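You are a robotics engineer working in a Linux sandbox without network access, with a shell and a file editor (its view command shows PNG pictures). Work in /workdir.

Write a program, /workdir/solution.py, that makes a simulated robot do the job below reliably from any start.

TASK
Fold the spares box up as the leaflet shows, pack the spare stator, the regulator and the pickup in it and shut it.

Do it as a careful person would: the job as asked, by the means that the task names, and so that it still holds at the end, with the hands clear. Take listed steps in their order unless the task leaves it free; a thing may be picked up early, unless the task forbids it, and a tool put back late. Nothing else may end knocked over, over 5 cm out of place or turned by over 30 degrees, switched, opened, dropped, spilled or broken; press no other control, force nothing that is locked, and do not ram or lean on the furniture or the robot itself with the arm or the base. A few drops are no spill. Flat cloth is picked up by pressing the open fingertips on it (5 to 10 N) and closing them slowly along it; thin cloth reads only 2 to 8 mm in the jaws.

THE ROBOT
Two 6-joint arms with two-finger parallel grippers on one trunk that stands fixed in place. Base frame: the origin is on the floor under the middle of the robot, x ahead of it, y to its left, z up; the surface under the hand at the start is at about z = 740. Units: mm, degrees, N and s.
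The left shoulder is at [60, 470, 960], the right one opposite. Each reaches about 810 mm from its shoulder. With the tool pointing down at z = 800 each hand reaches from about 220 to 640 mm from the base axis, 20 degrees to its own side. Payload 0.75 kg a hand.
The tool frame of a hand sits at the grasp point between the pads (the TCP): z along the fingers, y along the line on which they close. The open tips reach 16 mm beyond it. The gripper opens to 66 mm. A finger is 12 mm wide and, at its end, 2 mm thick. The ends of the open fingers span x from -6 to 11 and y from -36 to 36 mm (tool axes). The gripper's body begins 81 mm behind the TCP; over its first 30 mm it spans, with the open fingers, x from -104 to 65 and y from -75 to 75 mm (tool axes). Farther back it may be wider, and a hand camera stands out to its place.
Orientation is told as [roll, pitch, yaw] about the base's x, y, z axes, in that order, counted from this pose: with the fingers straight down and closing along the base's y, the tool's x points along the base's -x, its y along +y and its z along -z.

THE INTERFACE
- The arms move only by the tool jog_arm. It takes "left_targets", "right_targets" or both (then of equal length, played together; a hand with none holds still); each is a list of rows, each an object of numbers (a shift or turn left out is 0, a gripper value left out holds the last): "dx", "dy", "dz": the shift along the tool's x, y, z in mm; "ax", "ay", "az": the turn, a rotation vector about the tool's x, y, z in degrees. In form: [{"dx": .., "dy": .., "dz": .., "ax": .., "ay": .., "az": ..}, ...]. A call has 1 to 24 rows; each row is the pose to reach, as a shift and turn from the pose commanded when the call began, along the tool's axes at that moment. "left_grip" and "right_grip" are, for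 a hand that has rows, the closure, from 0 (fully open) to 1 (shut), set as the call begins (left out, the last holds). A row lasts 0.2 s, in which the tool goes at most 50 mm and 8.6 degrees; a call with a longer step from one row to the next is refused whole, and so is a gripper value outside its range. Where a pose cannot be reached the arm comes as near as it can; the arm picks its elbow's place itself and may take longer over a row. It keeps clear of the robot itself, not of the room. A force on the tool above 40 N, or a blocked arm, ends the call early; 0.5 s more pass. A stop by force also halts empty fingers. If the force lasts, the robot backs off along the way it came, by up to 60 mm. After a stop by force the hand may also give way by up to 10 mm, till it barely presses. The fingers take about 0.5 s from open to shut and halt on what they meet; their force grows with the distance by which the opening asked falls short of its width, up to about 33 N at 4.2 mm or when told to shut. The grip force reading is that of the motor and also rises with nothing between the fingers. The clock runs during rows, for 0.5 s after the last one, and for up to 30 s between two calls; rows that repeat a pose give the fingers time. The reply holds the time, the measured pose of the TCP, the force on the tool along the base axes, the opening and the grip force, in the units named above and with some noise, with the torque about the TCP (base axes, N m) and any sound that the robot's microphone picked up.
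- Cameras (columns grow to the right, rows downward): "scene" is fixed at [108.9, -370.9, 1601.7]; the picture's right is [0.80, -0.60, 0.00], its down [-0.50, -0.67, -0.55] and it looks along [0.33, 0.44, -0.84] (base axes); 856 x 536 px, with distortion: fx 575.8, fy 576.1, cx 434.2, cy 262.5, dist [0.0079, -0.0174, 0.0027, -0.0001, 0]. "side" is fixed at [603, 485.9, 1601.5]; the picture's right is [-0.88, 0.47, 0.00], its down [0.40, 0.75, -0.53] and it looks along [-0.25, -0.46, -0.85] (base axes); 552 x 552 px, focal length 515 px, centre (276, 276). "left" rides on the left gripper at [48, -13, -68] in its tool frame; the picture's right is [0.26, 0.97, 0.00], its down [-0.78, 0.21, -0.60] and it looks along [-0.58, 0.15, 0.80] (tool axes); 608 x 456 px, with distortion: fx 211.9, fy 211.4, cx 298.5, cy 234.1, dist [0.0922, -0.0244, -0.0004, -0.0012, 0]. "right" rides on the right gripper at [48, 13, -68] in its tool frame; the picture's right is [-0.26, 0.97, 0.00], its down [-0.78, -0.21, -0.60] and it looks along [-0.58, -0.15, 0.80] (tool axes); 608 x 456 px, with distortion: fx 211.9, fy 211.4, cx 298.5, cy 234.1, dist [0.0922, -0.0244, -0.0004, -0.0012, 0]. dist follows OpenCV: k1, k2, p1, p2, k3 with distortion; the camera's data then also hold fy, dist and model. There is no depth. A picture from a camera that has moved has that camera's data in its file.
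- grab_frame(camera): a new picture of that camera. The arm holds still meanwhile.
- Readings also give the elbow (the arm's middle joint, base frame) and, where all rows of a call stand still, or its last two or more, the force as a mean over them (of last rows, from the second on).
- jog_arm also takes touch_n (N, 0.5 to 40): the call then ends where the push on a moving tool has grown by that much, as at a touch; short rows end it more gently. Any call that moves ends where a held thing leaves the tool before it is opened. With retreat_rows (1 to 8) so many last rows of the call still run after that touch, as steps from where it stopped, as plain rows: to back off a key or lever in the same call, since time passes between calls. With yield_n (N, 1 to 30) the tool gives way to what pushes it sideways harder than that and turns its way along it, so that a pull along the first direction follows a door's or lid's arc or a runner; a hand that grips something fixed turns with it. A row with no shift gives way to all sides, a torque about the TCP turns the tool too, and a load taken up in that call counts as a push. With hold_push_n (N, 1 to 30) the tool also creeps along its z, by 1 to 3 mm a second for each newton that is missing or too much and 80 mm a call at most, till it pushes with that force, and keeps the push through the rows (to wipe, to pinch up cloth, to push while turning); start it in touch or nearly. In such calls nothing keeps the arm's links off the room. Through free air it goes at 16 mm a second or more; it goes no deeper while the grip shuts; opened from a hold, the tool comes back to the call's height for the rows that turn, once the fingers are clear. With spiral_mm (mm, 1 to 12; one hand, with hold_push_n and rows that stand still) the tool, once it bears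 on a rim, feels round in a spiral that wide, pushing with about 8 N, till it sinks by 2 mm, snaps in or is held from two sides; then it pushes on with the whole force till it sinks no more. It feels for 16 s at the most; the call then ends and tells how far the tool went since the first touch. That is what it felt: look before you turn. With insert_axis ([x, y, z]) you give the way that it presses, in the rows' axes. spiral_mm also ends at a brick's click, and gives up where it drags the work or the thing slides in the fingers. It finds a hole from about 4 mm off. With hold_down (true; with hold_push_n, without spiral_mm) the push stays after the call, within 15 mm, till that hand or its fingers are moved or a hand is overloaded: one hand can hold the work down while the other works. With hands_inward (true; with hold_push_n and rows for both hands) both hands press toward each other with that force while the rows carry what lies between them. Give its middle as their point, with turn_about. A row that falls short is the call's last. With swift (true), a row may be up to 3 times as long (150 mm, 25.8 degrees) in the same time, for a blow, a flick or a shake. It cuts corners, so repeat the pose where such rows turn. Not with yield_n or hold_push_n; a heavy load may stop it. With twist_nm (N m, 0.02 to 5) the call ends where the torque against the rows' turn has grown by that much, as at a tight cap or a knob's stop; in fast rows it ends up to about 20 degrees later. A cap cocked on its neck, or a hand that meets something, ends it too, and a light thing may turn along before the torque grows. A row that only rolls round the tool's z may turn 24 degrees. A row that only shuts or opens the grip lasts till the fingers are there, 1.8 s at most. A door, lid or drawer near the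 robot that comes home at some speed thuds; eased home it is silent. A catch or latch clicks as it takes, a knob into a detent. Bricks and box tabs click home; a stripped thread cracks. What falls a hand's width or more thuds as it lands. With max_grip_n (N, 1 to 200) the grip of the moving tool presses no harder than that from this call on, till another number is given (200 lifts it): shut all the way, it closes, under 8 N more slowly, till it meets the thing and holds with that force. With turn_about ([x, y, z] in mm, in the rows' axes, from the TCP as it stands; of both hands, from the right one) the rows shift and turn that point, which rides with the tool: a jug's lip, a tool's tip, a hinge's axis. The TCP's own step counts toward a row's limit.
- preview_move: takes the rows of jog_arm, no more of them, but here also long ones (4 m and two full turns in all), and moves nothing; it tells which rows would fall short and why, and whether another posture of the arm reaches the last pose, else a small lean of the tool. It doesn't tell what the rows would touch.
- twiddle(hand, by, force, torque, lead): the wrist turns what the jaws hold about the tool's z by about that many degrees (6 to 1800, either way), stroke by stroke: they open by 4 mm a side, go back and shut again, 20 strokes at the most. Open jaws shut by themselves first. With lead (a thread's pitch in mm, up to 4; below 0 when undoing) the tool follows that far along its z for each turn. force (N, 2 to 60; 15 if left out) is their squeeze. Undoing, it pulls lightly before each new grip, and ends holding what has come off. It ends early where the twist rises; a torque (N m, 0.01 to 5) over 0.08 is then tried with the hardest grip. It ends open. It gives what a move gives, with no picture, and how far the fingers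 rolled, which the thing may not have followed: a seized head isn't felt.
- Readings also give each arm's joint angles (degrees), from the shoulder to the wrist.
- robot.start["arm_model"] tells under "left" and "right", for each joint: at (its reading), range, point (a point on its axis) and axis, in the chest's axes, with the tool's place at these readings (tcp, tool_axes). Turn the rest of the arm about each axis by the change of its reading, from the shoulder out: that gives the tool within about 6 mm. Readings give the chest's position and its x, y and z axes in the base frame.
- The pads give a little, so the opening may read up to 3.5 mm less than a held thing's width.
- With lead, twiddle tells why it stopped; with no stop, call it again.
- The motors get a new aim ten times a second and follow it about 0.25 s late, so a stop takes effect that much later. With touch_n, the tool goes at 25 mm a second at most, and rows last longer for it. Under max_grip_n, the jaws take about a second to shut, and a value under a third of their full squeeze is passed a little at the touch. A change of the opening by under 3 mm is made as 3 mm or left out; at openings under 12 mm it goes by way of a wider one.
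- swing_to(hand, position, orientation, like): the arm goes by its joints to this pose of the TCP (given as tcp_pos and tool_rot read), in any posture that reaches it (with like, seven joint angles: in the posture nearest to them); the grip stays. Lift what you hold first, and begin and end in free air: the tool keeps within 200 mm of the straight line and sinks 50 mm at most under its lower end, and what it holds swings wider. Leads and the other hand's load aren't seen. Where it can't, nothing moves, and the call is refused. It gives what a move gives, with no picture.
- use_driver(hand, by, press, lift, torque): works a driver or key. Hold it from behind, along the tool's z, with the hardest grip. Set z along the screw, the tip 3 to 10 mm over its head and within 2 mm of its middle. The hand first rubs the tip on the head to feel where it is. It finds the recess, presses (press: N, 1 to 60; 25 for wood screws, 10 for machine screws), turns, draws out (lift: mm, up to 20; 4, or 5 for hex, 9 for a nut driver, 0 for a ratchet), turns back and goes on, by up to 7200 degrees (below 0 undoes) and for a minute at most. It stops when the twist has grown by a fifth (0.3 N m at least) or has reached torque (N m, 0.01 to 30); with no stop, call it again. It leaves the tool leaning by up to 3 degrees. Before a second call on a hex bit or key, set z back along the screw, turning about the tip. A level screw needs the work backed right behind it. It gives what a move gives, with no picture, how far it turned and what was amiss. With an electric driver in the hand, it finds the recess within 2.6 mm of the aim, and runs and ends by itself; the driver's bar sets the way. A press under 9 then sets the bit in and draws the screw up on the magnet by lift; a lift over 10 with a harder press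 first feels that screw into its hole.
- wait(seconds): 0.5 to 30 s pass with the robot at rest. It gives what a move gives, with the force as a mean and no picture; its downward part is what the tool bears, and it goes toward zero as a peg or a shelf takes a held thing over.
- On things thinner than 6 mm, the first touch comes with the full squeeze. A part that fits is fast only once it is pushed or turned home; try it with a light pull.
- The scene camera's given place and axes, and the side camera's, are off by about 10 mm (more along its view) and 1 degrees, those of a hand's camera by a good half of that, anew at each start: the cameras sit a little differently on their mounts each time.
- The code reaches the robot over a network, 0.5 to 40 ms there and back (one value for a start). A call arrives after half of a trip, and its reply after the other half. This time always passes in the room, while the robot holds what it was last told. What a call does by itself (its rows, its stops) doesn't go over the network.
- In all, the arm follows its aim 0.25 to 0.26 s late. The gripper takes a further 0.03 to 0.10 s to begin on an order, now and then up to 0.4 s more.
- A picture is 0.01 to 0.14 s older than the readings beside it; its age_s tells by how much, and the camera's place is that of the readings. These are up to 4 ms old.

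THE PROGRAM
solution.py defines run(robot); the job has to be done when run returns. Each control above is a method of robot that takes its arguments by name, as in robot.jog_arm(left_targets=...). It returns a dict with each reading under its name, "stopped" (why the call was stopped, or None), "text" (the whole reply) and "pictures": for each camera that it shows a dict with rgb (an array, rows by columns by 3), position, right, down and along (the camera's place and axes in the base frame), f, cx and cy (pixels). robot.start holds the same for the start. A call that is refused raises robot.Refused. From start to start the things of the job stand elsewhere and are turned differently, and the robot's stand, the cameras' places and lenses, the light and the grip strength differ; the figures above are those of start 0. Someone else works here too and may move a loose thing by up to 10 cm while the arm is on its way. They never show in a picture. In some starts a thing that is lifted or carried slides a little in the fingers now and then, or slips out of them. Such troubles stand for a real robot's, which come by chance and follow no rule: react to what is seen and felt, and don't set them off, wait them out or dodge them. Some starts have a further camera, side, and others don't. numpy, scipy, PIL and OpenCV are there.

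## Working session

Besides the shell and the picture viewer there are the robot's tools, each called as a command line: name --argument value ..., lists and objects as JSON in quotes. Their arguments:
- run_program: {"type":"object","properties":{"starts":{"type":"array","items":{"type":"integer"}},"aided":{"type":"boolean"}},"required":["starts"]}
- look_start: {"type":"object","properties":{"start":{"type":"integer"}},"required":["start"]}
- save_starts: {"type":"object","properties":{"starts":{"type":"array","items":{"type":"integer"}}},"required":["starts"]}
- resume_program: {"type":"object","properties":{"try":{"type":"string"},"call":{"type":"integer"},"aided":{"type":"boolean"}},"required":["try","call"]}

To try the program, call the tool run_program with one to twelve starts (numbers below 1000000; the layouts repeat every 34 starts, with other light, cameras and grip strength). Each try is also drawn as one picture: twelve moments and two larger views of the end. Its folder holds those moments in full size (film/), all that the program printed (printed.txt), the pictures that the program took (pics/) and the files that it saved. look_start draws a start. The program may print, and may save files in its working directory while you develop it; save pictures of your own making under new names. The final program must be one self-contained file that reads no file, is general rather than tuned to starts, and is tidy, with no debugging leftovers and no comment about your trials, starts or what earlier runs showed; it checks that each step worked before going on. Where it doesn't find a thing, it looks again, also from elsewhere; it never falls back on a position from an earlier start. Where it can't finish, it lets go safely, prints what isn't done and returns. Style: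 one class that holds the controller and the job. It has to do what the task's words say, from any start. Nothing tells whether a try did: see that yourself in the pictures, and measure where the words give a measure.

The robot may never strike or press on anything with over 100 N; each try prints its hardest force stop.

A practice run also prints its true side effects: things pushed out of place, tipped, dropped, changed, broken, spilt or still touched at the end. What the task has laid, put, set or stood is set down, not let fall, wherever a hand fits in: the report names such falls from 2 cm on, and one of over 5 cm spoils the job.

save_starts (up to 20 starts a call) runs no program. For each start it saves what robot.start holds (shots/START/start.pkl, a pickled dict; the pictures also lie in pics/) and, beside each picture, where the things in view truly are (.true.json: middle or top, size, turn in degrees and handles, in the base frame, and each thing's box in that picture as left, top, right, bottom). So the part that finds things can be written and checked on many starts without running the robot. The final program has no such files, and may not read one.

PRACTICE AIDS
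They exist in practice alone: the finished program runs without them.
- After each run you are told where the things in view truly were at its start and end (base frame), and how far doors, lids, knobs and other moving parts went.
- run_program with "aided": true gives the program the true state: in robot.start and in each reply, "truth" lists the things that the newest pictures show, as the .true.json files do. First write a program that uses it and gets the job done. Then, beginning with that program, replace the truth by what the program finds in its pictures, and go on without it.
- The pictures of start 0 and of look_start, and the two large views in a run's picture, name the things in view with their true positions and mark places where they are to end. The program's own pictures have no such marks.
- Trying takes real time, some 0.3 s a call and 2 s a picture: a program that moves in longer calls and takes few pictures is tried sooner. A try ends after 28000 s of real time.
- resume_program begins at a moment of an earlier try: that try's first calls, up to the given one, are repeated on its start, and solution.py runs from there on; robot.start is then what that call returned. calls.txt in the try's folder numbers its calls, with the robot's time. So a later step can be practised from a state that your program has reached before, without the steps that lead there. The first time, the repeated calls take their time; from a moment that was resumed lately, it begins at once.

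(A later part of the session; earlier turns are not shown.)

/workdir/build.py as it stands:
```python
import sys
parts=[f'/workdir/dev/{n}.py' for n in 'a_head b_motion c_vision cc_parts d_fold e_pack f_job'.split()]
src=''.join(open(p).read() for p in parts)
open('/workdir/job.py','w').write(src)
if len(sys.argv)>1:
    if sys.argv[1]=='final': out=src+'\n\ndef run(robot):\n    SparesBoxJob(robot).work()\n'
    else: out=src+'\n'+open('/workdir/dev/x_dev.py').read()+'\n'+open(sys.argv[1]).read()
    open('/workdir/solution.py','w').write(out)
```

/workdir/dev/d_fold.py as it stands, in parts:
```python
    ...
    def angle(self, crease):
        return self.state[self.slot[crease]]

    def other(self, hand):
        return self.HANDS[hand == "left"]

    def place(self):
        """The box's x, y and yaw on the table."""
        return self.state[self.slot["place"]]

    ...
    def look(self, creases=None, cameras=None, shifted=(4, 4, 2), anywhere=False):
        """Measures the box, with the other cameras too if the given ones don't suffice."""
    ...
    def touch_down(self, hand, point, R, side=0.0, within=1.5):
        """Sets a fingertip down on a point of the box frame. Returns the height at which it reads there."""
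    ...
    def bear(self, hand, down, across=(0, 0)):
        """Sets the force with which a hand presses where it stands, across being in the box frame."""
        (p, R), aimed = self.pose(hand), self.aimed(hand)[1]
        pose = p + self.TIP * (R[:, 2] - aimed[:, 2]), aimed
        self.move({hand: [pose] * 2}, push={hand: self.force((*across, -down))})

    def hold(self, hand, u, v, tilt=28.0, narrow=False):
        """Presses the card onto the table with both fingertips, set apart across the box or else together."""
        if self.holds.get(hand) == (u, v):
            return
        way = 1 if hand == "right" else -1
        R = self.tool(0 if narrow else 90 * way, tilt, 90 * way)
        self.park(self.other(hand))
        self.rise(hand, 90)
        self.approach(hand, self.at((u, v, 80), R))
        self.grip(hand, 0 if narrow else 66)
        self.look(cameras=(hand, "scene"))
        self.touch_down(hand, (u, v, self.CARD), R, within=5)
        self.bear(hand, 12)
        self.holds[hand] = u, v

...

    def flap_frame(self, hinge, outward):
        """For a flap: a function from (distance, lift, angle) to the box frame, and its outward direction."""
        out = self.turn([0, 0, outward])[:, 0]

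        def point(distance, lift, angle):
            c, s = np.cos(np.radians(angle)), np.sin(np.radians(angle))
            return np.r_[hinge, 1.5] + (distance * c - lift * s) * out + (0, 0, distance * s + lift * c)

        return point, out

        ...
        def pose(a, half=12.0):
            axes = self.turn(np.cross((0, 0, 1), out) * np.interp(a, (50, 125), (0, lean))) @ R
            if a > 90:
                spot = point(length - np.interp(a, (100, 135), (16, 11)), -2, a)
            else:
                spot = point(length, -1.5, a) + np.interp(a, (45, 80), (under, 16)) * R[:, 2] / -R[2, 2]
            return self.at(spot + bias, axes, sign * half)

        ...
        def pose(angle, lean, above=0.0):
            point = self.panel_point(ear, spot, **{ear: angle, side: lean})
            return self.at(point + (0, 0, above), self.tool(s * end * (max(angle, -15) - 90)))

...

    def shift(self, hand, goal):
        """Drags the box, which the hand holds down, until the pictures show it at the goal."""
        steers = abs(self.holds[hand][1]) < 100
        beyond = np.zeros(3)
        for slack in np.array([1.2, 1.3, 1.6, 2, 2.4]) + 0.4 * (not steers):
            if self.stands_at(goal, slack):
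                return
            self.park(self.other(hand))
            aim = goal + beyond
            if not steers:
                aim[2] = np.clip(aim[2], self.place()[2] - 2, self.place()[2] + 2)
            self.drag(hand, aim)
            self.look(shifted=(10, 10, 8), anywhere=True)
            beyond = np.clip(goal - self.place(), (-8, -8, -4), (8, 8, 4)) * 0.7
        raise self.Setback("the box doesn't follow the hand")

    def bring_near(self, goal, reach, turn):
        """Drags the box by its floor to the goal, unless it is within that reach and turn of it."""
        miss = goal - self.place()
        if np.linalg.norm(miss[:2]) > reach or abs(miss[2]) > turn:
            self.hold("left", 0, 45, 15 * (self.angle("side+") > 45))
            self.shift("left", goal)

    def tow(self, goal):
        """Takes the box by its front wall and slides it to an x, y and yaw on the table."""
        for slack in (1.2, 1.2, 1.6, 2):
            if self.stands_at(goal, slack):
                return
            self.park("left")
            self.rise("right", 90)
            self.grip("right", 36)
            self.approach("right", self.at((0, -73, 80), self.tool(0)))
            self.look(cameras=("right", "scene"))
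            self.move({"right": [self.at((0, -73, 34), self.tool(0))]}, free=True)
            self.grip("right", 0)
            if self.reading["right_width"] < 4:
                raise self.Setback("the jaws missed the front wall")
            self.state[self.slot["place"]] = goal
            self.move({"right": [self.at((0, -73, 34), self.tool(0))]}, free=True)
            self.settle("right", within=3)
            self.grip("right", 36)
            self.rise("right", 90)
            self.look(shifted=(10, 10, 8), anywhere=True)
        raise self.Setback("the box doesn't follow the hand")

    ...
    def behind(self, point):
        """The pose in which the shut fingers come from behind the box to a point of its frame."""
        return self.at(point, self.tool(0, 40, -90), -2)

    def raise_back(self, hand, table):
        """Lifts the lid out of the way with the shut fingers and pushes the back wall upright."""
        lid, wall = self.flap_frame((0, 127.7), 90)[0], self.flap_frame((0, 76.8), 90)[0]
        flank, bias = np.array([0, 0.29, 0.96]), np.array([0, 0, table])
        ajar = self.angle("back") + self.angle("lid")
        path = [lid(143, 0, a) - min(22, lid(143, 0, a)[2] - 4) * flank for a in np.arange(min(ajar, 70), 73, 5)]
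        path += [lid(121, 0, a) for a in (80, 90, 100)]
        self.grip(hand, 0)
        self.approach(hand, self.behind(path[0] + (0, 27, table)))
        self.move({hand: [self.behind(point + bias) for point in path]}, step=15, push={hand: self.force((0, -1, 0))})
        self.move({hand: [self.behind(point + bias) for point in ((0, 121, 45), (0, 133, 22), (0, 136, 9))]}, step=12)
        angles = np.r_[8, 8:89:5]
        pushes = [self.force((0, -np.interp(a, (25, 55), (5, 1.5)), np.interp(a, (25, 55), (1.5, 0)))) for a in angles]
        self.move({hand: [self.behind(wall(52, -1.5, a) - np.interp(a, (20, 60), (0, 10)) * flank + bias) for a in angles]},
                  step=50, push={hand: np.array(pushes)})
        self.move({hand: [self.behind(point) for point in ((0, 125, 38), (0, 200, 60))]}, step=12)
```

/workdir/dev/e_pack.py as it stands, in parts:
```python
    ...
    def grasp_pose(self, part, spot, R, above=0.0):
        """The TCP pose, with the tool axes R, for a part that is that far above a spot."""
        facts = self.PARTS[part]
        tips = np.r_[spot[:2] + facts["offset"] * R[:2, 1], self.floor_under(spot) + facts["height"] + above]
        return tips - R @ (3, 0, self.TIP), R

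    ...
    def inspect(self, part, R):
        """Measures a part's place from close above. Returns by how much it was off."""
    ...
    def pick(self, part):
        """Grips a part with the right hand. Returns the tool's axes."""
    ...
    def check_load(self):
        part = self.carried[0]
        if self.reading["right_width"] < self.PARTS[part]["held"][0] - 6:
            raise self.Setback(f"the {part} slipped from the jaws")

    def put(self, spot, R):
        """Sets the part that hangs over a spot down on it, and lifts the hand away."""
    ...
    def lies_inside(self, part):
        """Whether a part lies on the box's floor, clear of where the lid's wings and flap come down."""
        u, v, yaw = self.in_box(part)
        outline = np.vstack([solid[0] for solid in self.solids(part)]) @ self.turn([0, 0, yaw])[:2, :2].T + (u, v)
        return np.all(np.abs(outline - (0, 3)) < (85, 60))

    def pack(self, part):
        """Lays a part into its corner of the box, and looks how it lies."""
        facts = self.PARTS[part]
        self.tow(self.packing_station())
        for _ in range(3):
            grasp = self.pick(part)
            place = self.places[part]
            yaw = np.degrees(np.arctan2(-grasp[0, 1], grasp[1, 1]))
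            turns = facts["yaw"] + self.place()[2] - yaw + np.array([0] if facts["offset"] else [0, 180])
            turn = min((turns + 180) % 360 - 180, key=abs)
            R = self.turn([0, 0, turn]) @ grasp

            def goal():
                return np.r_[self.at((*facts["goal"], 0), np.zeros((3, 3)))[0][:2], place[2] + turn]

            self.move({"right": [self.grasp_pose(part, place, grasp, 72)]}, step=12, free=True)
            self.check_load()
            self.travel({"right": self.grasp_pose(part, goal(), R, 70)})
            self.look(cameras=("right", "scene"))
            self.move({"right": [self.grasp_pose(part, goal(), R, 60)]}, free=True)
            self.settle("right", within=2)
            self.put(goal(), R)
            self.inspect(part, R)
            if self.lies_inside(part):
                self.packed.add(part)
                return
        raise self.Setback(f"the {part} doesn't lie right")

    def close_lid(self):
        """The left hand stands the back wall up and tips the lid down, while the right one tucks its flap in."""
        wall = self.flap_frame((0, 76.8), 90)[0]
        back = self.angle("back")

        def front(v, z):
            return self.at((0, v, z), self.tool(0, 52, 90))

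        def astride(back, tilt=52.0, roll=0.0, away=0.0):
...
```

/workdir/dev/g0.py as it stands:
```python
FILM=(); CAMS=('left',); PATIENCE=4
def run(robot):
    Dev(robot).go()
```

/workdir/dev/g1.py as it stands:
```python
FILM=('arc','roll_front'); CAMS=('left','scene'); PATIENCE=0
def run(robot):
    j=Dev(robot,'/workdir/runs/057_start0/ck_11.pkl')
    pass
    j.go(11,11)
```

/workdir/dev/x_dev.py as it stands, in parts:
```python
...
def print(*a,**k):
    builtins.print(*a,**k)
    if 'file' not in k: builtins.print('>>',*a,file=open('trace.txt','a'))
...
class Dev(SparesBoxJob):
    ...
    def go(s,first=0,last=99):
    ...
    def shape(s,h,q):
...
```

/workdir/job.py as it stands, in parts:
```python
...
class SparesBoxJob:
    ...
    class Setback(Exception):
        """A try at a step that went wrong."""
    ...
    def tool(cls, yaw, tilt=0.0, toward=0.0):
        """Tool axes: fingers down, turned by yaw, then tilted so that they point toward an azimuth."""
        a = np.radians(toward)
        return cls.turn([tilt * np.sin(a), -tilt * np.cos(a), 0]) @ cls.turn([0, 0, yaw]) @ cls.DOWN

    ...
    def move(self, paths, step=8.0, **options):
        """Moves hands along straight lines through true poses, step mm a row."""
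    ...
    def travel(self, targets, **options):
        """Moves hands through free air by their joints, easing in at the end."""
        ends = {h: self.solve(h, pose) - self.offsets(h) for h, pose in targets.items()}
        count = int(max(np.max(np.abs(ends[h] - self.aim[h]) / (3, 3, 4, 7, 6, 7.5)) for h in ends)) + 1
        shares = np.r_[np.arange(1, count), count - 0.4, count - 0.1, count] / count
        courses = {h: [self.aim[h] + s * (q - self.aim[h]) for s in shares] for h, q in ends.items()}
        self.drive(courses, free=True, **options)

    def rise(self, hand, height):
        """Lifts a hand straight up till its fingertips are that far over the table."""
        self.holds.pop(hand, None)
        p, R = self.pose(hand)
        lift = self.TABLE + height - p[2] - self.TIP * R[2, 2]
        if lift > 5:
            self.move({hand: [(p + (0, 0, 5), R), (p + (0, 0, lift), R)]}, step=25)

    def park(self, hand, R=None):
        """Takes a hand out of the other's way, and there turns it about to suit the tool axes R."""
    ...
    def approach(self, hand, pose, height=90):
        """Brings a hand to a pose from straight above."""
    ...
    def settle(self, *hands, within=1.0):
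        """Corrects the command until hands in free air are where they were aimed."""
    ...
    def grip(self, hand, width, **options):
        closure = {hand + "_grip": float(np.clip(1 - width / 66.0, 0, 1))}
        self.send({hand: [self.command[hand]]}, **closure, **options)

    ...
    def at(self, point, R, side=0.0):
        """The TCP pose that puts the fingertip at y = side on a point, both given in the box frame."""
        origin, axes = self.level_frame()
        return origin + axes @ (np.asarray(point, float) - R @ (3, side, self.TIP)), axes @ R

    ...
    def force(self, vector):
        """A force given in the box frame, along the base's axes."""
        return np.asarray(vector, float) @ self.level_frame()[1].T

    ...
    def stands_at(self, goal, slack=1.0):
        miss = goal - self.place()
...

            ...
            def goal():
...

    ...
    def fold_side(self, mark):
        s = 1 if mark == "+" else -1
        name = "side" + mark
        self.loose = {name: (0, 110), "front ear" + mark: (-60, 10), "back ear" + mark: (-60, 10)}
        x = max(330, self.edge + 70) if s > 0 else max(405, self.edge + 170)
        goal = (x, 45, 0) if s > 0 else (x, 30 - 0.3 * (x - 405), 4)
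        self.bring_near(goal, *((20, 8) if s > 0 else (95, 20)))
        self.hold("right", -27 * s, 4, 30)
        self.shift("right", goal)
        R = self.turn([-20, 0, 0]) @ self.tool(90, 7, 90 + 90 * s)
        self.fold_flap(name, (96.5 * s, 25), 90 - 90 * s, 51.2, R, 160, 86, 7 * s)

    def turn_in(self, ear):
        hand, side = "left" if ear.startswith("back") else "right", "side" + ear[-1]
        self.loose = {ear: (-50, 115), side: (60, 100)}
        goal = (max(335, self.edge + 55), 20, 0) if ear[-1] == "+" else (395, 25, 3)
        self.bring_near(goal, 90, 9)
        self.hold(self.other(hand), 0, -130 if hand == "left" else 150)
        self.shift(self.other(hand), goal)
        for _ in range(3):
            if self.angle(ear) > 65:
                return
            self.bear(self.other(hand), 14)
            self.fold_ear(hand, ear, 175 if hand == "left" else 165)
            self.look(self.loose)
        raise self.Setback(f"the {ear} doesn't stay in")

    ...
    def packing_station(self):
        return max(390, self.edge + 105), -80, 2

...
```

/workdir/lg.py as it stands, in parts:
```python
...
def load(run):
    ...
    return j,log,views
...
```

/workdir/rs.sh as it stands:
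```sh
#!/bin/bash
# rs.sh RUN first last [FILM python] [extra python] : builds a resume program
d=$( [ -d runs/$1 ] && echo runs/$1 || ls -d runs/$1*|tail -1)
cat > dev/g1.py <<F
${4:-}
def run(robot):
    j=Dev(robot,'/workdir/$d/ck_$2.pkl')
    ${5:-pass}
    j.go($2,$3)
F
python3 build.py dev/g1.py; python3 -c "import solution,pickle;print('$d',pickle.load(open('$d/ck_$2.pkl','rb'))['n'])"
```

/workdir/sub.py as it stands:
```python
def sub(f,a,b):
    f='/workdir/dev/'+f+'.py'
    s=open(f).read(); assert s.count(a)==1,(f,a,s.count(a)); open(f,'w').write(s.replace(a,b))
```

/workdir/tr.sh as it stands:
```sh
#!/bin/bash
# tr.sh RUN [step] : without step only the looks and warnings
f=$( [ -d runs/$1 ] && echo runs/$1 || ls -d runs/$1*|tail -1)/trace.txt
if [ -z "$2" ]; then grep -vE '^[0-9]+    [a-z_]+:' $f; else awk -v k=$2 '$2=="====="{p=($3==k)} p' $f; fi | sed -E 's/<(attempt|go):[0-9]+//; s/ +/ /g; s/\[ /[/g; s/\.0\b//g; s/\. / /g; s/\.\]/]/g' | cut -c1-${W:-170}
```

```bash
cd /workdir; W=150 ./tr.sh 057_start9 15 | grep -E "raise_back|L fold_back|>>|#" | head -40; for s in 1 2 3 5 7 11; do W=150 ./tr.sh 057_start$s 15 | grep -E "raise_back:12(0[2-9]|1)|L fold_back|>>|#" | tail -4; done; grep -n "def raise_back" solution.py
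```

```text
819 L fold_back:1528 4 552 0.72 [392 -79.2 2.2] [391, -75] 3 back=1/0 lid=18/19
824 raise_back:1184<fold_back:1530 l tip [-2.5 108.2 115.7] miss [2.4 0.1 5.3] F [-2 3 1] w 0
825 raise_back:1185<fold_back:1530 l tip [0.5 138 6.2] miss [-0.6 -0.4 3.1] F [0 0 2] w 0
826 raise_back:1188<fold_back:1530 l tip [19.5 116.5 16.3] miss [-19.6 -37.9 27.9] F [-6 27 0] w 0
827 raise_back:1190<fold_back:1530 l tip [1.3 201.4 54.7] miss [-1.4 0.2 4 ] F [3 -2 -2] w 0
833 L fold_back:1533 4 467 0.74 [401.3 -87.8 -3.3] [400, -84] -3 back=3/4 lid=44/43
838 raise_back:1184<fold_back:1530 l tip [-0.8 109.4 119.9] miss [0.7 -1.1 1.1] F [-3 4 1] w 0
839 raise_back:1185<fold_back:1530 l tip [2.7 139.2 9.4] miss [-2.8 -1.6 -0.1] F [1 -0 1] w 0
840 raise_back:1188<fold_back:1530 l tip [18.3 116.8 20.3] miss [-18.4 -38.1 23.9] F [-8 21 -3] w 0
841 raise_back:1190<fold_back:1530 l tip [1.1 201.8 61.3] miss [-1.2 -0.3 -2.6] F [4 -2 -2] w 0
847 L fold_back:1533 4 456 0.69 [408.4 -96.9 -8.6] [407, -93] -8 back=6/7 lid=45/44
852 raise_back:1184<fold_back:1530 l tip [-3.5 106.8 125.5] miss [3.4 1.5 -4.5] F [-3 4 1] w 0
853 raise_back:1185<fold_back:1530 l tip [3.2 140 15.4] miss [-3.3 -2.4 -6.1] F [0 0 1] w 0
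854 raise_back:1188<fold_back:1530 l tip [28.1 113.4 50.4] miss [-28.2 -34.8 -6.3] F [-6 18 7] w 0
855 raise_back:1190<fold_back:1530 l tip [1.5 203.3 63.5] miss [-1.6 -1.8 -4.8] F [3 -2 -2] w 0
861 L fold_back:1533 4 434 0.66 [408.3 -99 -9.2] [407, -95] -8 back=8/9 lid=45/44
866 raise_back:1184<fold_back:1530 l tip [-3.1 106.6 122.8] miss [3 1.7 -1.8] F [-4 3 0] w 0
867 raise_back:1185<fold_back:1530 l tip [1.2 138.3 11.8] miss [-1.3 -0.8 -2.5] F [1 -0 2] w 0
868 raise_back:1188<fold_back:1530 l tip [4.3 81.3 52.2] miss [-4.4 -2.6 -8.1] F [-6 8 7] w 0
869 raise_back:1190<fold_back:1530 l tip [2.3 203.6 59.5] miss [-2.4 -2 -0.8] F [4 -2 -3] w 0
875 L fold_back:1533 4 598 0.77 [410.5 -103 -10.8] [409, -99] -10 back=35/36 lid=44/44
>> Trying to raise the back wall: the back wall stays flat.
897 # ["right hand out of reach, approached as far as the arm can: row 1 (row 1: the arm can't take that pose from this posture; short by 0 mm and 3 d
>> Trying to raise the back wall: a pose was out of reach.
677 L fold_back:1528 4 530 0.64 [393.3 -79.4 2.7] [393, -74] 3 back=1/0 lid=17/20
691 L fold_back:1533 4 426 0.57 [399.3 -84.3 0 ] [399, -81] 0 back=33/35 lid=47/45
690 L fold_back:1528 4 461 0.7 [393.2 -81 3 ] [392, -82] 3 back=2/0 lid=16/19
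704 L fold_back:1533 4 492 0.78 [403 -89.2 -3.2] [401, -92] -4 back=-2/0 lid=45/44
718 L fold_back:1533 4 482 0.75 [404.6 -91.1 -4 ] [403, -93] -4 back=10/12 lid=50/48
732 L fold_back:1533 4 440 0.7 [405.1 -90.7 -4 ] [404, -93] -4 back=31/33 lid=50/47
678 L fold_back:1528 4 694 0.74 [392.3 -76.7 2.9] [389, -75] 3 back=1/0 lid=18/20
692 L fold_back:1533 4 542 0.7 [398.6 -83 0.1] [396, -81] 0 back=32/33 lid=46/44
603 L fold_back:1528 4 562 0.59 [391.3 -84 2.9] [388, -81] 3 back=0/0 lid=18/18
617 L fold_back:1533 4 411 0.6 [395.3 -91.7 -0.1] [392, -90] 1 back=34/33 lid=44/45
620 L fold_back:1528 4 573 0.69 [388.7 -93 1.4] [386, -100] 1 back=0/0 lid=17/18
634 L fold_back:1533 4 458 0.64 [392.7 -99.8 -1.2] [389, -107] -2 back=33/32 lid=44/45
740 L fold_back:1528 4 576 0.65 [391.7 -78.8 2.4] [394, -84] 2 back=-0/0 lid=20/19
754 L fold_back:1533 4 303 0.53 [395.1 -84.8 0.3] [397, -90] 0 back=33/35 lid=46/44
1175:    def raise_back(self, hand, table):
```

```bash
cd /workdir; ls shots/12/pics; python3 - <<'E'
import json,cv2,numpy as np
for t in json.load(open('shots/12/pics/000_scene.true.json')):
    if 'spares box ' not in t['name']: print({k:v for k,v in t.items() if k not in('box',)})
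ims=[cv2.imread(f'shots/12/pics/000_{c}.png') for c in('scene','side')]
ims=[cv2.resize(i,(int(i.shape[1]*500/i.shape[0]),500)) for i in ims if i is not None]
cv2.imwrite('m.png',np.hstack(ims))
E
sed -n 1,60p dev/c_vision.py
```

```text
000_left.json
000_left.png
000_left.true.json
000_right.json
000_right.png
000_right.true.json
000_scene.json
000_scene.png
000_scene.true.json
000_side.json
000_side.png
000_side.true.json
    # ------------------------------------------------------------------ model and pictures

    def setup_model(self):
        """The estimated state: each arm's and camera's errors, the box's pose and its creases."""
        spreads = {h: [1.2, 1.2, 1.2, 2.5, 2.5, 2.5, 6, 6, 6, 0.5, 0.5, 0.5] for h in self.HANDS}
        spreads.update({c: [12, 12, 12, 0.9, 0.9, 0.9] for c in self.fixed_cameras})
        spreads["box"] = [30, 30, 0.05, 0.02, 0.02, 8]
        spreads["creases"] = [0.05] * len(self.CREASES)
        ends = np.cumsum([len(s) for s in spreads.values()])
        self.slot = {k: np.arange(e - len(s), e) for (k, s), e in zip(spreads.items(), ends)}
        self.slot.update(zip(self.CREASES, self.slot["creases"]), place=self.slot["box"][[0, 1, 5]])
        self.state = np.zeros(ends[-1])
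        self.cov = np.diag(np.concatenate(list(spreads.values())) ** 2)
        self.state[self.slot["box"][2]] = self.TABLE
        self.faces, marks = {}, []
        for index, (name, panel) in enumerate(self.PANELS.items()):
            corners = np.array(panel[3], float)
            faces = [(0, 0, 1, self.CARD), (0, 0, -1, 0)]
            for a, b in zip(corners, np.roll(corners, -1, 0)):
                length = np.linalg.norm(b - a)
                t = (b - a) / length
                faces.append((t[1], -t[0], 0, t[1] * a[0] - t[0] * a[1]))
                if length > 9:
                    for s in np.linspace(3, length - 3, max(2, int(length / 5))):
                        marks += [(index, *(a + t * s), z, *t, 0) for z in (0, self.CARD)]
            self.faces[name] = np.array(faces, float)
        self.marks = np.array(marks)

    def box_frame(self, state=None):
        box = (self.state if state is None else state)[self.slot["box"]]
        return box[:3].copy(), self.turn([0, 0, box[5]]) @ self.turn([box[3], box[4], 0])

    def panel_frames(self, state=None):
        """For each panel the shift and turn from the flat blank's coordinates to the base frame."""
        state = self.state if state is None else state
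        frames = {"floor": self.box_frame(state)}
        for name in self.CREASES:
            parent, point, axis, _ = self.PANELS[name]
            p, R = frames[parent]
            fold = self.turn(np.r_[axis, 0] * state[self.slot[name]])
            point = np.r_[point, self.CARD / 2]
            frames[name] = p + R @ (point - fold @ point), R @ fold
        return frames

    def place_marks(self, marks, state):
        frames = list(self.panel_frames(state).values())
        index = marks[:, 0].astype(int)
        p, R = np.array([f[0] for f in frames])[index], np.array([f[1] for f in frames])[index]
        return p + np.einsum("nij,nj->ni", R, marks[:, 1:4]), np.einsum("nij,nj->ni", R, marks[:, 4:7])

    def camera_mount(self, hand, picture):
        R = self.read_pose(hand)[1]
        axes = np.array([picture["right"], picture["down"], picture["along"]]).T
        return np.array([47.5, -12.7 if hand == "left" else 12.7, -68.0]), R.T @ axes

    def prepare(self, camera, picture):
        """Adds to a picture the arm's posture and the channels in which the card stands out."""
        view = dict(picture, camera=camera)
        view["axes"] = np.array([picture["right"], picture["down"], picture["along"]], float).T
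        if camera in self.HANDS:Traceback (most recent call last):
  File "<stdin>", line 3, in <module>
TypeError: string indices must be integers, not 'str'
```

View /workdir/m.png

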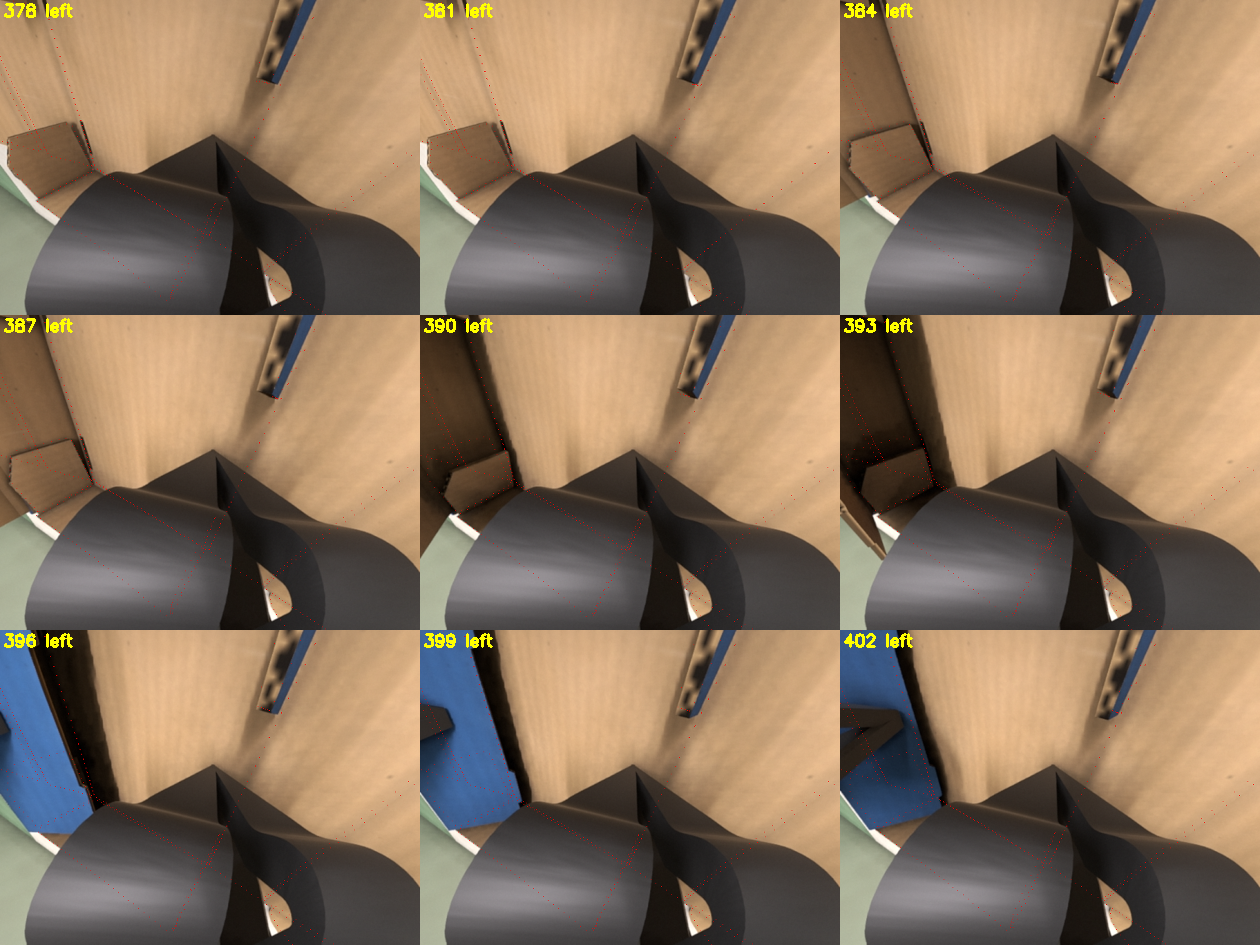

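```bash
cd /workdir; python3 - <<'E'
import json,cv2,numpy as np
d=json.load(open('shots/12/pics/000_scene.true.json'))
for t in d['things'] if 'things' in d else list(d.values())[0]:
    if 'spares box ' not in t['name']: print({k:v for k,v in t.items() if k not in('box',)})
ims=[cv2.imread(f'shots/12/pics/000_{c}.png') for c in('scene','side')]
ims=[cv2.resize(i,(int(i.shape[1]*440/i.shape[0]),440)) for i in ims if i is not None]
cv2.imwrite('m2.png',np.hstack(ims))
E
```

```text
{'name': 'spares box', 'centre': [379.0, 93.0, 741.0], 'size': [193.0, 153.0, 3.0], 'yaw': -178.0, 'tilt': 0, 'foot_top_z': [740.0, 743.0]}
{'name': 'spare stator', 'centre': [504.0, -405.0, 753.0], 'size': [80.0, 80.0, 26.0], 'yaw': 114.0, 'tilt': 0, 'foot_top_z': [740.0, 766.0]}
{'name': 'regulator', 'centre': [308.0, -410.0, 751.0], 'size': [56.0, 58.0, 22.0], 'yaw': -91.0, 'tilt': 0, 'foot_top_z': [740.0, 761.0]}
{'name': 'pickup', 'centre': [532.0, -262.0, 750.0], 'size': [54.0, 22.0, 21.0], 'yaw': -103.0, 'tilt': 0, 'foot_top_z': [740.0, 761.0]}
```

View /workdir/m2.png

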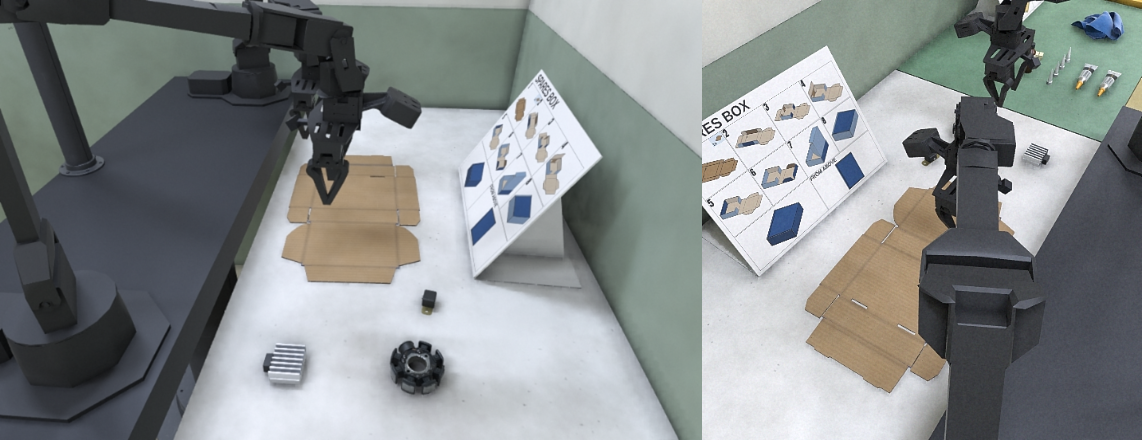

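```bash
cd /workdir; cat > t28.py <<'E'
from sub import sub
s=open('dev/d_fold.py').read()
a=s.index('    def hold(self'); b=s.index('    def flap_frame')
s=s[:a]+'''    def hold(self, hand, u, v, tilt=28.0, narrow=False, turned=0.0, alone=True):
        """Presses the card onto the table with both fingertips, set apart across the box or else together."""
        if self.holds.get(hand) == (u, v, turned):
            return
        way, turn = 1 if hand == "right" else -1, self.turn([0, 0, turned])
        R = turn @ self.tool(0 if narrow else 90 * way, tilt, 90 * way)
        if alone:
            self.park(self.other(hand))
        self.rise(hand, 90)
        self.approach(hand, self.at(turn @ (u, v, 80), R))
        self.grip(hand, 0 if narrow else 66)
        self.look(cameras=(hand, "scene"))
        self.touch_down(hand, turn @ (u, v, self.CARD), R, within=5)
        self.bear(hand, 10)
        self.holds[hand] = u, v, turned

    def drag(self, goal):
        """Slides the box under the hands that hold it down, toward an x, y and yaw on the table."""
        def fingertips():
            ends = [p + side * R[:, 1] for p, R in map(self.pose, self.holds) for side in (-33, 33)]
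            return np.array(ends) @ (1, 1j, 0)

        def carried(pose, place):
            turn = self.turn([0, 0, place[2] - start[2]])
            return np.r_[place[:2], 0] + turn @ (pose[0] - np.r_[start[:2], 0]), turn @ pose[1]

        for hand in self.holds:
            self.bear(hand, 10)
        poses, before = {hand: self.pose(hand) for hand in self.holds}, fingertips()
        start, aim = self.place(), np.array(goal, float)
        for _ in range(2):
            miss = goal - self.place()
            if np.linalg.norm(miss[:2]) < 4 and abs(miss[2]) < 1.5:
                break
            places = np.linspace(aim - miss, aim, int(abs(miss[2]) / 10) + 2)[1:]
            paths = {hand: [carried(pose, place) for place in places] for hand, pose in poses.items()}
            ways = {hand: (path[-1][0] - self.pose(hand)[0])[:2] for hand, path in paths.items()}
            self.move(paths, push={h: (*(4.5 * way / max(np.linalg.norm(way), 5)), -10) for h, way in ways.items()})
            after = fingertips()
            turned = np.angle(np.vdot(before - before.mean(), after - after.mean()))
            middle = after.mean() + np.exp(1j * turned) * (complex(*start[:2]) - before.mean())
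            self.state[self.slot["place"]] = middle.real, middle.imag, start[2] + np.degrees(turned)
            aim += np.clip(goal - self.place(), (-10, -10, -5), (10, 10, 5))
        for hand in self.holds:
            self.bear(hand, 10)
        self.look(shifted=(10, 10, 8), anywhere=True)

'''+s[b:]
a=s.index('    def shift(self'); b=s.index('    def tow(self')
s=s[:a]+'''    def shift(self, hand, goal):
        """Drags the box, which the hand holds down, to the goal. One hand can turn it only a little."""
        steer = 9 if abs(self.holds[hand][1]) < 100 else 2
        beyond = np.zeros(3)
        for slack in (1.2, 1.4, 1.7, 2, 2.4):
            miss = goal - self.place()
            if np.linalg.norm(miss[:2]) < 10 * slack and (abs(miss[2]) < 5 * slack or steer < 5):
                return
            self.park(self.other(hand))
            self.drag(self.place() + np.clip(miss + beyond, (-300, -300, -steer), (300, 300, steer)))
            beyond = np.clip(goal - self.place(), (-8, -8, -4), (8, 8, 4)) * 0.7
        raise self.Setback("the box doesn't follow the hand")

    def bring_near(self, goal, reach, turn):
        """Brings the box within that reach and turn of the goal. To turn it, each hand sets a fingertip on it."""
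        for _ in range(9):
            miss = goal - self.place()
            distance, askew = np.linalg.norm(miss[:2]), abs(miss[2]) > turn
            if distance > (85 if askew else reach):
                self.hold("left", 0, 45, 15 * (self.angle("side+") > 45), turned=180 * (abs(miss[2]) > 90))
                self.shift("left", goal - askew * np.r_[55 * miss[:2] / distance, miss[2]])
            elif askew:
                stroke = np.clip(miss[2], -46, 46)
                for hand, v in ("left", 112), ("right", -112):
                    self.hold(hand, 0, v, 20, narrow=True, turned=miss[2] - stroke / 2, alone=v > 0)
                self.drag(goal if stroke == miss[2] else self.place() + (0, 0, stroke))
            else:
                return
        raise self.Setback("the box doesn't follow the hands")

'''+s[b:]
open('dev/d_fold.py','w').write(s)
sub('d_fold','''        angles = np.r_[8, 8:89:5]
        pushes = [self.force((0, -np.interp(a, (25, 55), (5, 1.5)), np.interp(a, (25, 55), (1.5, 0)))) for a in angles]
        self.move({hand: [self.behind(wall(52, -1.5, a) - np.interp(a, (20, 60), (0, 10)) * flank + bias) for a in angles]},
                  step=50, push={hand: np.array(pushes)})
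''','''        # The wrist gives way back and down, so until the wall is steep the tip has to stay above its crease.
        angles = np.r_[8, 8:89:5]
        radii = np.interp(angles, (8, 25, 55, 80), (52, 58, 58, 43))
        pushes = [self.force((0, -np.interp(a, (25, 55), (4, 1.5)), np.interp(a, (25, 55), (1.5, 0)))) for a in angles]
        self.move({hand: [self.behind(wall(r, -1.5, a) + bias) for r, a in zip(radii, angles)]},
                  step=50, push={hand: np.array(pushes)})
''')
sub('f_job','((20, 8) if s > 0 else (95, 20))','((30, 7) if s > 0 else (95, 12))')
sub('f_job','R, 160, 86, 7 * s)','R, 165, 87, 7 * s)')
sub('f_job','self.bear(self.other(hand), 14)','self.bear(self.other(hand), 10)')
E
python3 t28.py; grep -n "stands_at\|holds\b" dev/[a-f]_*.py dev/cc*.py | cut -c1-140; sed -n 95,146p dev/cc_parts.py
```

```text
dev/a_head.py:74:        self.holds = {}  # how a hand holds the box down
dev/b_motion.py:126:        self.holds.pop(hand, None)
dev/d_fold.py:92:        if self.holds.get(hand) == (u, v, turned):
dev/d_fold.py:104:        self.holds[hand] = u, v, turned
dev/d_fold.py:109:            ends = [p + side * R[:, 1] for p, R in map(self.pose, self.holds) for side in (-33, 33)]
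dev/d_fold.py:116:        for hand in self.holds:
dev/d_fold.py:118:        poses, before = {hand: self.pose(hand) for hand in self.holds}, fingertips()
dev/d_fold.py:133:        for hand in self.holds:
dev/d_fold.py:247:    def stands_at(self, goal, slack=1.0):
dev/d_fold.py:252:        """Drags the box, which the hand holds down, to the goal. One hand can turn it only a little."""
dev/d_fold.py:253:        steer = 9 if abs(self.holds[hand][1]) < 100 else 2
dev/d_fold.py:284:            if self.stands_at(goal, slack):
dev/f_job.py:31:        """While the right hand holds the box down, the left one folds a flap over till it stays upright."""
dev/f_job.py:163:        for hand in sorted(self.HANDS, key=lambda h: h in self.holds):
            score -= 0.3 * max(0, abs(np.log(contrast + 0.01)) - 0.3)
            return float(score), spot[0] + i - reach, spot[1] + j - reach, yaw

        layers = with_detail(image)
        _, x, y, yaw = max(match(*spot[:2], yaw, 1.25) for yaw in range(0, self.PARTS[part]["period"], 10))
        return max(match(x, y, yaw + turn, shine) for turn in range(-6, 7, 2) for shine in (0.9, 1.25, 1.7))

    def spot_parts(self, view):
        """Matches the parts with the dark spots of a view. Yields a part, its likeness, x, y and yaw."""
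        xs, ys = np.arange(200, 720, 2.0), np.arange(-650, 400, 2.0)
        image, valid, plain = self.parts_map(view, xs, ys)
        light = np.where(plain, image.max(2), np.percentile(image.max(2)[valid], 70))
        ground = cv2.medianBlur(np.clip(200 * light, 0, 255).astype(np.uint8), 71) / 200
        dark = cv2.GaussianBlur(np.clip(0.88 - light / (ground + 0.01), 0, 0.25) * (ground > 0.4), (0, 0), 7)
        near = valid & (np.hypot(xs[None] - view["position"][0], ys[:, None] - view["position"][1]) < 330)
        peaks = np.argwhere((dark == cv2.dilate(dark, np.ones((25, 25)))) & (dark > 0.025) & near)
        for (j, i), part in itertools.product(sorted(peaks, key=lambda peak: -dark[tuple(peak)])[:8], self.PARTS):
            yield part, self.match_part(view, part, (xs[i], ys[j]), 24)

    @staticmethod
    def assign(matches):
        """Gives each part its best match, the clearest first, and no two the same spot."""
        found = {}
        for part, match in sorted(matches, key=lambda entry: -entry[1][0]):
            if part not in found and all(np.hypot(match[1] - m[1], match[2] - m[2]) > 40 for m in found.values()):
                found[part] = match
        return found

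    def map_table(self, views):
        """Finds the table's near edge, and the spots at the right where a part can be set aside."""
        xs, ys = np.arange(120, 660, 2.0), np.arange(-460, 60, 2.0)
        maps = [self.clear_map(view, xs, ys, 0) for view in views]
        white = np.any([valid & (np.ptp(image, axis=2) < 0.16 * image.mean(2)) & (image.mean(2) > 0.4)
                        for image, valid in maps], 0)
        blank = np.zeros(white.shape, np.uint8)
        for name, (p, R) in self.panel_frames().items():
            corners = (p + np.array(self.PANELS[name][3]) @ R[:, :2].T)[:, :2] - (xs[0], ys[0])
            cv2.fillConvexPoly(blank, np.round(corners / 2).astype(np.int32), 1)
        bare = (cv2.dilate(blank, np.ones((21, 21), np.uint8)) == 0) & (ys > -310)[:, None]
        steps = np.zeros((2, len(xs) - 8))
        for image, valid in maps:
            near, far, both = image[:, :-8], image[:, 8:], (valid & bare)[:, :-8] & (valid & bare)[:, 8:]
            lows = np.min([image[:, k:k - 8].mean(2) for k in range(8)], 0)
            change = np.maximum(np.abs(far - near).max(2), far.mean(2) - lows) / (far.mean(2) + 0.05)
            steps += [((change > 0.13) & both).sum(0), both.sum(0)]
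        stepped = (steps[0] > 0.75 * steps[1]) & (steps[1] > 20) & (xs[4:-4] < 360)
        self.edge = xs[:-8][stepped].max(initial=150) + 2
        inside = cv2.distanceTransform(np.uint8(np.pad(white & (xs > self.edge), 1)), cv2.DIST_L2, 3)[1:-1, 1:-1] * 2
        spots = [(x, y, inside[j, i]) for i, x in enumerate(xs) for j, y in enumerate(ys) if i % 5 == j % 5 == 0
                 and x > 290 and y < -245 and np.hypot(x - 60, y + 470) < 565]
        spots = np.array(spots)
        self.vacant = spots[spots[:, 2] >= min(48, np.percentile(spots[:, 2], 90)), :2]
```

```bash
cd /workdir; cat > t28.py <<'E'
from sub import sub
sub('d_fold','''    def stands_at(self, goal, slack=1.0):
        miss = goal - self.place()
        return np.linalg.norm(miss[:2]) < 10 * slack and abs(miss[2]) < 4 * slack

''','')
sub('d_fold','''            if self.stands_at(goal, slack):
                return
''','''            miss = goal - self.place()
            if np.linalg.norm(miss[:2]) < 10 * slack and abs(miss[2]) < 4 * slack:
                return
''')
s=open('dev/e_pack.py').read()
a=s.index('    def pack(self'); b=s.index('    def close_lid')
s=s[:a]+'''    def pack(self, part):
        """Lays a part into its corner of the box, and looks how it lies."""
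        def over(u, v):
            return np.r_[self.place()[:2] + self.force((u, v, 0))[:2], place[2] + turn]

        facts = self.PARTS[part]
        self.tow(self.packing_station())
        for _ in range(3):
            grasp = self.pick(part)
            place = self.places[part]
            yaw = np.degrees(np.arctan2(-grasp[0, 1], grasp[1, 1]))
            turns = facts["yaw"] + self.place()[2] - yaw + np.array([0] if facts["offset"] else [0, 180])
            turn = min((turns + 180) % 360 - 180, key=abs)
            R = self.turn([0, 0, turn]) @ grasp
            self.move({"right": [self.grasp_pose(part, place, grasp, 70)]}, step=12, free=True)
            self.check_load()
            self.travel({"right": self.grasp_pose(part, over(facts["goal"][0], -130), R, 70)})
            self.look(cameras=("right", "scene"))
            self.check_load()
            goal = over(*facts["goal"])
            self.move({"right": [self.grasp_pose(part, goal, R, above) for above in (64, 34)]}, step=15, free=True)
            self.settle("right", within=2)
            self.put(goal, R)
            self.inspect(part, R)
            if self.lies_inside(part):
                self.packed.add(part)
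                return
        raise self.Setback(f"the {part} doesn't lie right")

'''+s[b:]
open('dev/e_pack.py','w').write(s)
E
python3 t28.py; python3 build.py dev/g0.py; ./rs.sh 057_start1 19 19; ./rs.sh 057_start3 19 19; ./rs.sh 057_start5 19 19; ./rs.sh 057_start9 15 15
```

```text
runs/057_start1 754
runs/057_start3 756
runs/057_start5 698
runs/057_start9 790
```

```bash
cd /workdir; cat > rm.sh <<'E'
#!/bin/bash
# rm.sh "RUN:first:last ..." [globals] [extra] : one resume program for several moments
python3 - "$1" "${2:-}" "${3:-pass}" <<'P'
import sys,pickle
L=[]
for w in sys.argv[1].split():
    r,a,b=w.split(':'); p=f'/workdir/runs/{r}/ck_{a}.pkl'; d=pickle.load(open(p,'rb'))
    L.append((d['job']['reading']['time_s'],d['job']['reading']['left_joint angles']+d['job']['reading']['right_joint angles'],p,int(a),int(b))); print(r,d['n'])
open('dev/g1.py','w').write(f'''{sys.argv[2]}
def run(robot):
    _,_,p,a,b=min({L!r},key=lambda e:abs(e[0]-robot.start['time_s'])+np.abs(np.array(e[1])-(list(robot.start['left_joint angles'])+list(robot.start['right_joint angles']))).sum())
    print(p)
    j=Dev(robot,p)
    {sys.argv[3]}
    j.go(a,b)
''')
P
python3 build.py dev/g1.py
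E
chmod +x rm.sh; ./rm.sh "057_start1:19:19 057_start3:19:19 057_start5:19:19 057_start9:15:15 057_start2:15:15" "PATIENCE=0"
```

```text
057_start1 754
057_start3 756
057_start5 698
057_start9 790
057_start2 662
```

resume_program --try "057_start9" --call 790 --aided true

```text
start 9: the program ran to its end; ended at 1176 s after 87 calls; force stops 0; side effects: kit box is still touched; picture: runs/059_start9/film.png
truly, at the start (base frame, mm): spares box middle [437.0, 87.0, 741.0], turned -6.0 degrees; spare stator middle [597.0, -215.0, 753.0], turned -112.0 degrees; spares box inside top [437.0, 88.0, 743.0], turned -6.0 degrees; regulator middle [446.0, -191.0, 751.0], turned -145.0 degrees; pickup middle [283.0, -268.0, 750.0], turned -61.0 degrees; spares box left front ear middle [305.0, -3.0, 741.0], turned to -0.0 degrees (shut 90.0, open 0.0); spares box left side middle [315.0, 99.0, 741.0], turned to 0.0 degrees (shut 90.0, open 0.0); spares box front wall middle [426.0, -15.0, 741.0], turned to -0.0 degrees (shut 90.0, open 0.0); spares box wall top middle [423.0, -44.0, 741.0], turned to -0.0 degrees (shut 90.0, open 0.0); spares box left back ear middle [326.0, 200.0, 741.0], turned to 0.0 degrees (shut 90.0, open 0.0); spares box inner wall middle [420.0, -72.0, 741.0], turned to -0.0 degrees (shut 90.0, open 0.0); spares box back wall middle [447.0, 189.0, 741.0], turned to -0.0 degrees (shut 90.0, open 0.0); spares box left lid wing middle [346.0, 300.0, 741.0], turned to 0.0 degrees (shut 90.0, open 0.0); spares box right front ear middle [548.0, -28.0, 741.0], turned to -0.0 degrees (shut 90.0, open 0.0); spares box right side middle [558.0, 74.0, 741.0], turned to 0.0 degrees (shut 90.0, open 0.0); spares box lid middle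 [457.0, 285.0, 741.0], turned to 0.0 degrees (shut 90.0, open 0.0)
truly, at the end (base frame, mm): spares box middle [405.0, -117.0, 741.0], turned -10.0 degrees; spare stator middle [530.0, -276.0, 753.0], turned -115.0 degrees; spares box inside top [405.0, -116.0, 743.0], turned -10.0 degrees; regulator middle [421.0, -257.0, 751.0], turned -145.0 degrees; pickup middle [283.0, -268.0, 750.0], turned -61.0 degrees; spares box inner wall middle [394.0, -186.0, 769.0], turned to 98.8 degrees (shut 90.0, open 0.0); spares box front wall middle [392.0, -193.0, 767.0], turned to 89.5 degrees (shut 90.0, open 0.0); spares box wall top middle [393.0, -190.0, 793.0], turned to 80.3 degrees (shut 90.0, open 0.0); spares box right side middle [501.0, -133.0, 767.0], turned to 88.7 degrees (shut 90.0, open 0.0); spares box left side middle [310.0, -101.0, 767.0], turned to 89.2 degrees (shut 90.0, open 0.0); spares box right back ear middle [485.0, -56.0, 768.0], turned to 89.8 degrees (shut 90.0, open 0.0); spares box left back ear middle [350.0, -34.0, 767.0], turned to 90.1 degrees (shut 90.0, open 0.0); spares box back wall middle [422.0, -16.0, 742.0], turned to 1.1 degrees (shut 90.0, open 0.0); spares box lid middle [434.0, 53.0, 798.0], turned to 49.9 degrees (shut 90.0, open 0.0); spares box right lid wing middle [523.0, 25.0, 813.0], turned to 89.0 degrees (shut 90.0, open 0.0); spares box left lid wing middle [339.0, 55.0, 813.0], turned to 86.1 degrees (shut 90.0, open 0.0)
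truly, parts that move: spares box left front ear turns from 90 (shut) to 0 (open) degrees: -0 at the start, -78.9 to 163.7 on the way, 89.6 at the end; spares box left side turns from 90 (shut) to 0 (open) degrees: 0 at the start, 0 to 162.3 on the way, 89.2 at the end; spares box front wall turns from 90 (shut) to 0 (open) degrees: -0 at the start, -2.8 to 90.9 on the way, 89.5 at the end; spares box wall top turns from 90 (shut) to 0 (open) degrees: -0 at the start, -0.5 to 98 on the way, 80.3 at the end; spares box left back ear turns from 90 (shut) to 0 (open) degrees: 0 at the start, -78.9 to 166 on the way, 90.1 at the end; spares box inner wall turns from 90 (shut) to 0 (open) degrees: -0 at the start, -0.1 to 110.8 on the way, 98.8 at the end; spares box back wall turns from 90 (shut) to 0 (open) degrees: -0 at the start, -2.8 to 12.8 on the way, 1.1 at the end; spares box left lid wing turns from 90 (shut) to 0 (open) degrees: 0 at the start, 0 to 167.6 on the way, 86.1 at the end
/workdir/runs/057_start9/ck_15.pkl
Trying to raise the back wall: the back wall stays flat.
GAVE UP 15 enough 877
```

resume_program --try "057_start1" --call 754 --aided true

```text
start 1: the program ran to its end; ended at 1129 s after 47 calls; force stops 1, the hardest at 40 N; side effects: none; picture: runs/060_start1/film.png
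truly, at the start (base frame, mm): spares box middle [404.0, 87.0, 741.0], turned 31.0 degrees; spare stator middle [602.0, -245.0, 753.0], turned 18.0 degrees; spares box inside top [403.0, 88.0, 743.0], turned 31.0 degrees; regulator middle [363.0, -229.0, 751.0], turned 75.0 degrees; pickup middle [431.0, -190.0, 750.0], turned -82.0 degrees; spares box left side middle [299.0, 24.0, 741.0], turned to 0.0 degrees (shut 90.0, open 0.0); spares box left back ear middle [247.0, 111.0, 741.0], turned to 0.0 degrees (shut 90.0, open 0.0); spares box left front ear middle [353.0, -64.0, 741.0], turned to -0.0 degrees (shut 90.0, open 0.0); spares box back wall middle [351.0, 174.0, 741.0], turned to -0.0 degrees (shut 90.0, open 0.0); spares box front wall middle [457.0, -1.0, 741.0], turned to -0.0 degrees (shut 90.0, open 0.0); spares box wall top middle [472.0, -25.0, 741.0], turned to -0.0 degrees (shut 90.0, open 0.0); spares box left lid wing middle [204.0, 203.0, 741.0], turned to 0.0 degrees (shut 90.0, open 0.0); spares box inner wall middle [486.0, -50.0, 741.0], turned to -0.0 degrees (shut 90.0, open 0.0); spares box lid middle [301.0, 257.0, 741.0], turned to -0.0 degrees (shut 90.0, open 0.0); nozzle middle [460.0, -645.0, 764.0], turned 90.0 degrees; nozzle cap middle [376.0, -654.0, 757.0], turned 93.0 degrees
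truly, at the end (base frame, mm): spares box middle [397.0, -89.0, 741.0], turned 1.0 degrees; spares box inside top [397.0, -87.0, 743.0], turned 1.0 degrees; spares box wall top middle [398.0, -163.0, 793.0], turned to 79.1 degrees (shut 90.0, open 0.0); spares box lid flap middle [398.0, -154.0, 777.0], turned to 89.1 degrees (shut 90.0, open 0.0); spares box front wall middle [398.0, -166.0, 767.0], turned to 89.5 degrees (shut 90.0, open 0.0); spares box inner wall middle [398.0, -159.0, 769.0], turned to 99.9 degrees (shut 90.0, open 0.0); spares box lid middle [397.0, -82.0, 795.0], turned to 90.3 degrees (shut 90.0, open 0.0); spares box left lid wing middle [304.0, -87.0, 776.0], turned to 87.9 degrees (shut 90.0, open 0.0); spares box left side middle [301.0, -90.0, 767.0], turned to 89.5 degrees (shut 90.0, open 0.0); spares box right lid wing middle [490.0, -85.0, 776.0], turned to 88.2 degrees (shut 90.0, open 0.0); spares box right side middle [494.0, -88.0, 767.0], turned to 89.5 degrees (shut 90.0, open 0.0); spares box back wall middle [397.0, -11.0, 767.0], turned to 87.3 degrees (shut 90.0, open 0.0); nozzle cap middle [376.0, -654.0, 757.0], turned 93.0 degrees; nozzle cap middle [310.0, -654.0, 757.0], turned 90.0 degrees; nozzle middle [460.0, -645.0, 764.0], turned 90.0 degrees; leaflet middle [757.0, 216.0, 873.0], turned -90.0 degrees
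truly, parts that move: spares box left side turns from 90 (shut) to 0 (open) degrees: 0 at the start, 0 to 159.5 on the way, 89.5 at the end; spares box left back ear turns from 90 (shut) to 0 (open) degrees: 0 at the start, -73.1 to 163.6 on the way, 89.4 at the end; spares box left front ear turns from 90 (shut) to 0 (open) degrees: -0 at the start, -73.2 to 162.8 on the way, 89.6 at the end; spares box back wall turns from 90 (shut) to 0 (open) degrees: -0 at the start, -4.2 to 90.5 on the way, 87.3 at the end; spares box front wall turns from 90 (shut) to 0 (open) degrees: -0 at the start, -4.3 to 91.7 on the way, 89.5 at the end; spares box wall top turns from 90 (shut) to 0 (open) degrees: -0 at the start, -0.5 to 97.3 on the way, 79.1 at the end; spares box left lid wing turns from 90 (shut) to 0 (open) degrees: 0 at the start, 0 to 166.1 on the way, 87.9 at the end; spares box inner wall turns from 90 (shut) to 0 (open) degrees: -0 at the start, -0 to 109.5 on the way, 99.9 at the end
/workdir/runs/057_start1/ck_19.pkl
DONE 801
```

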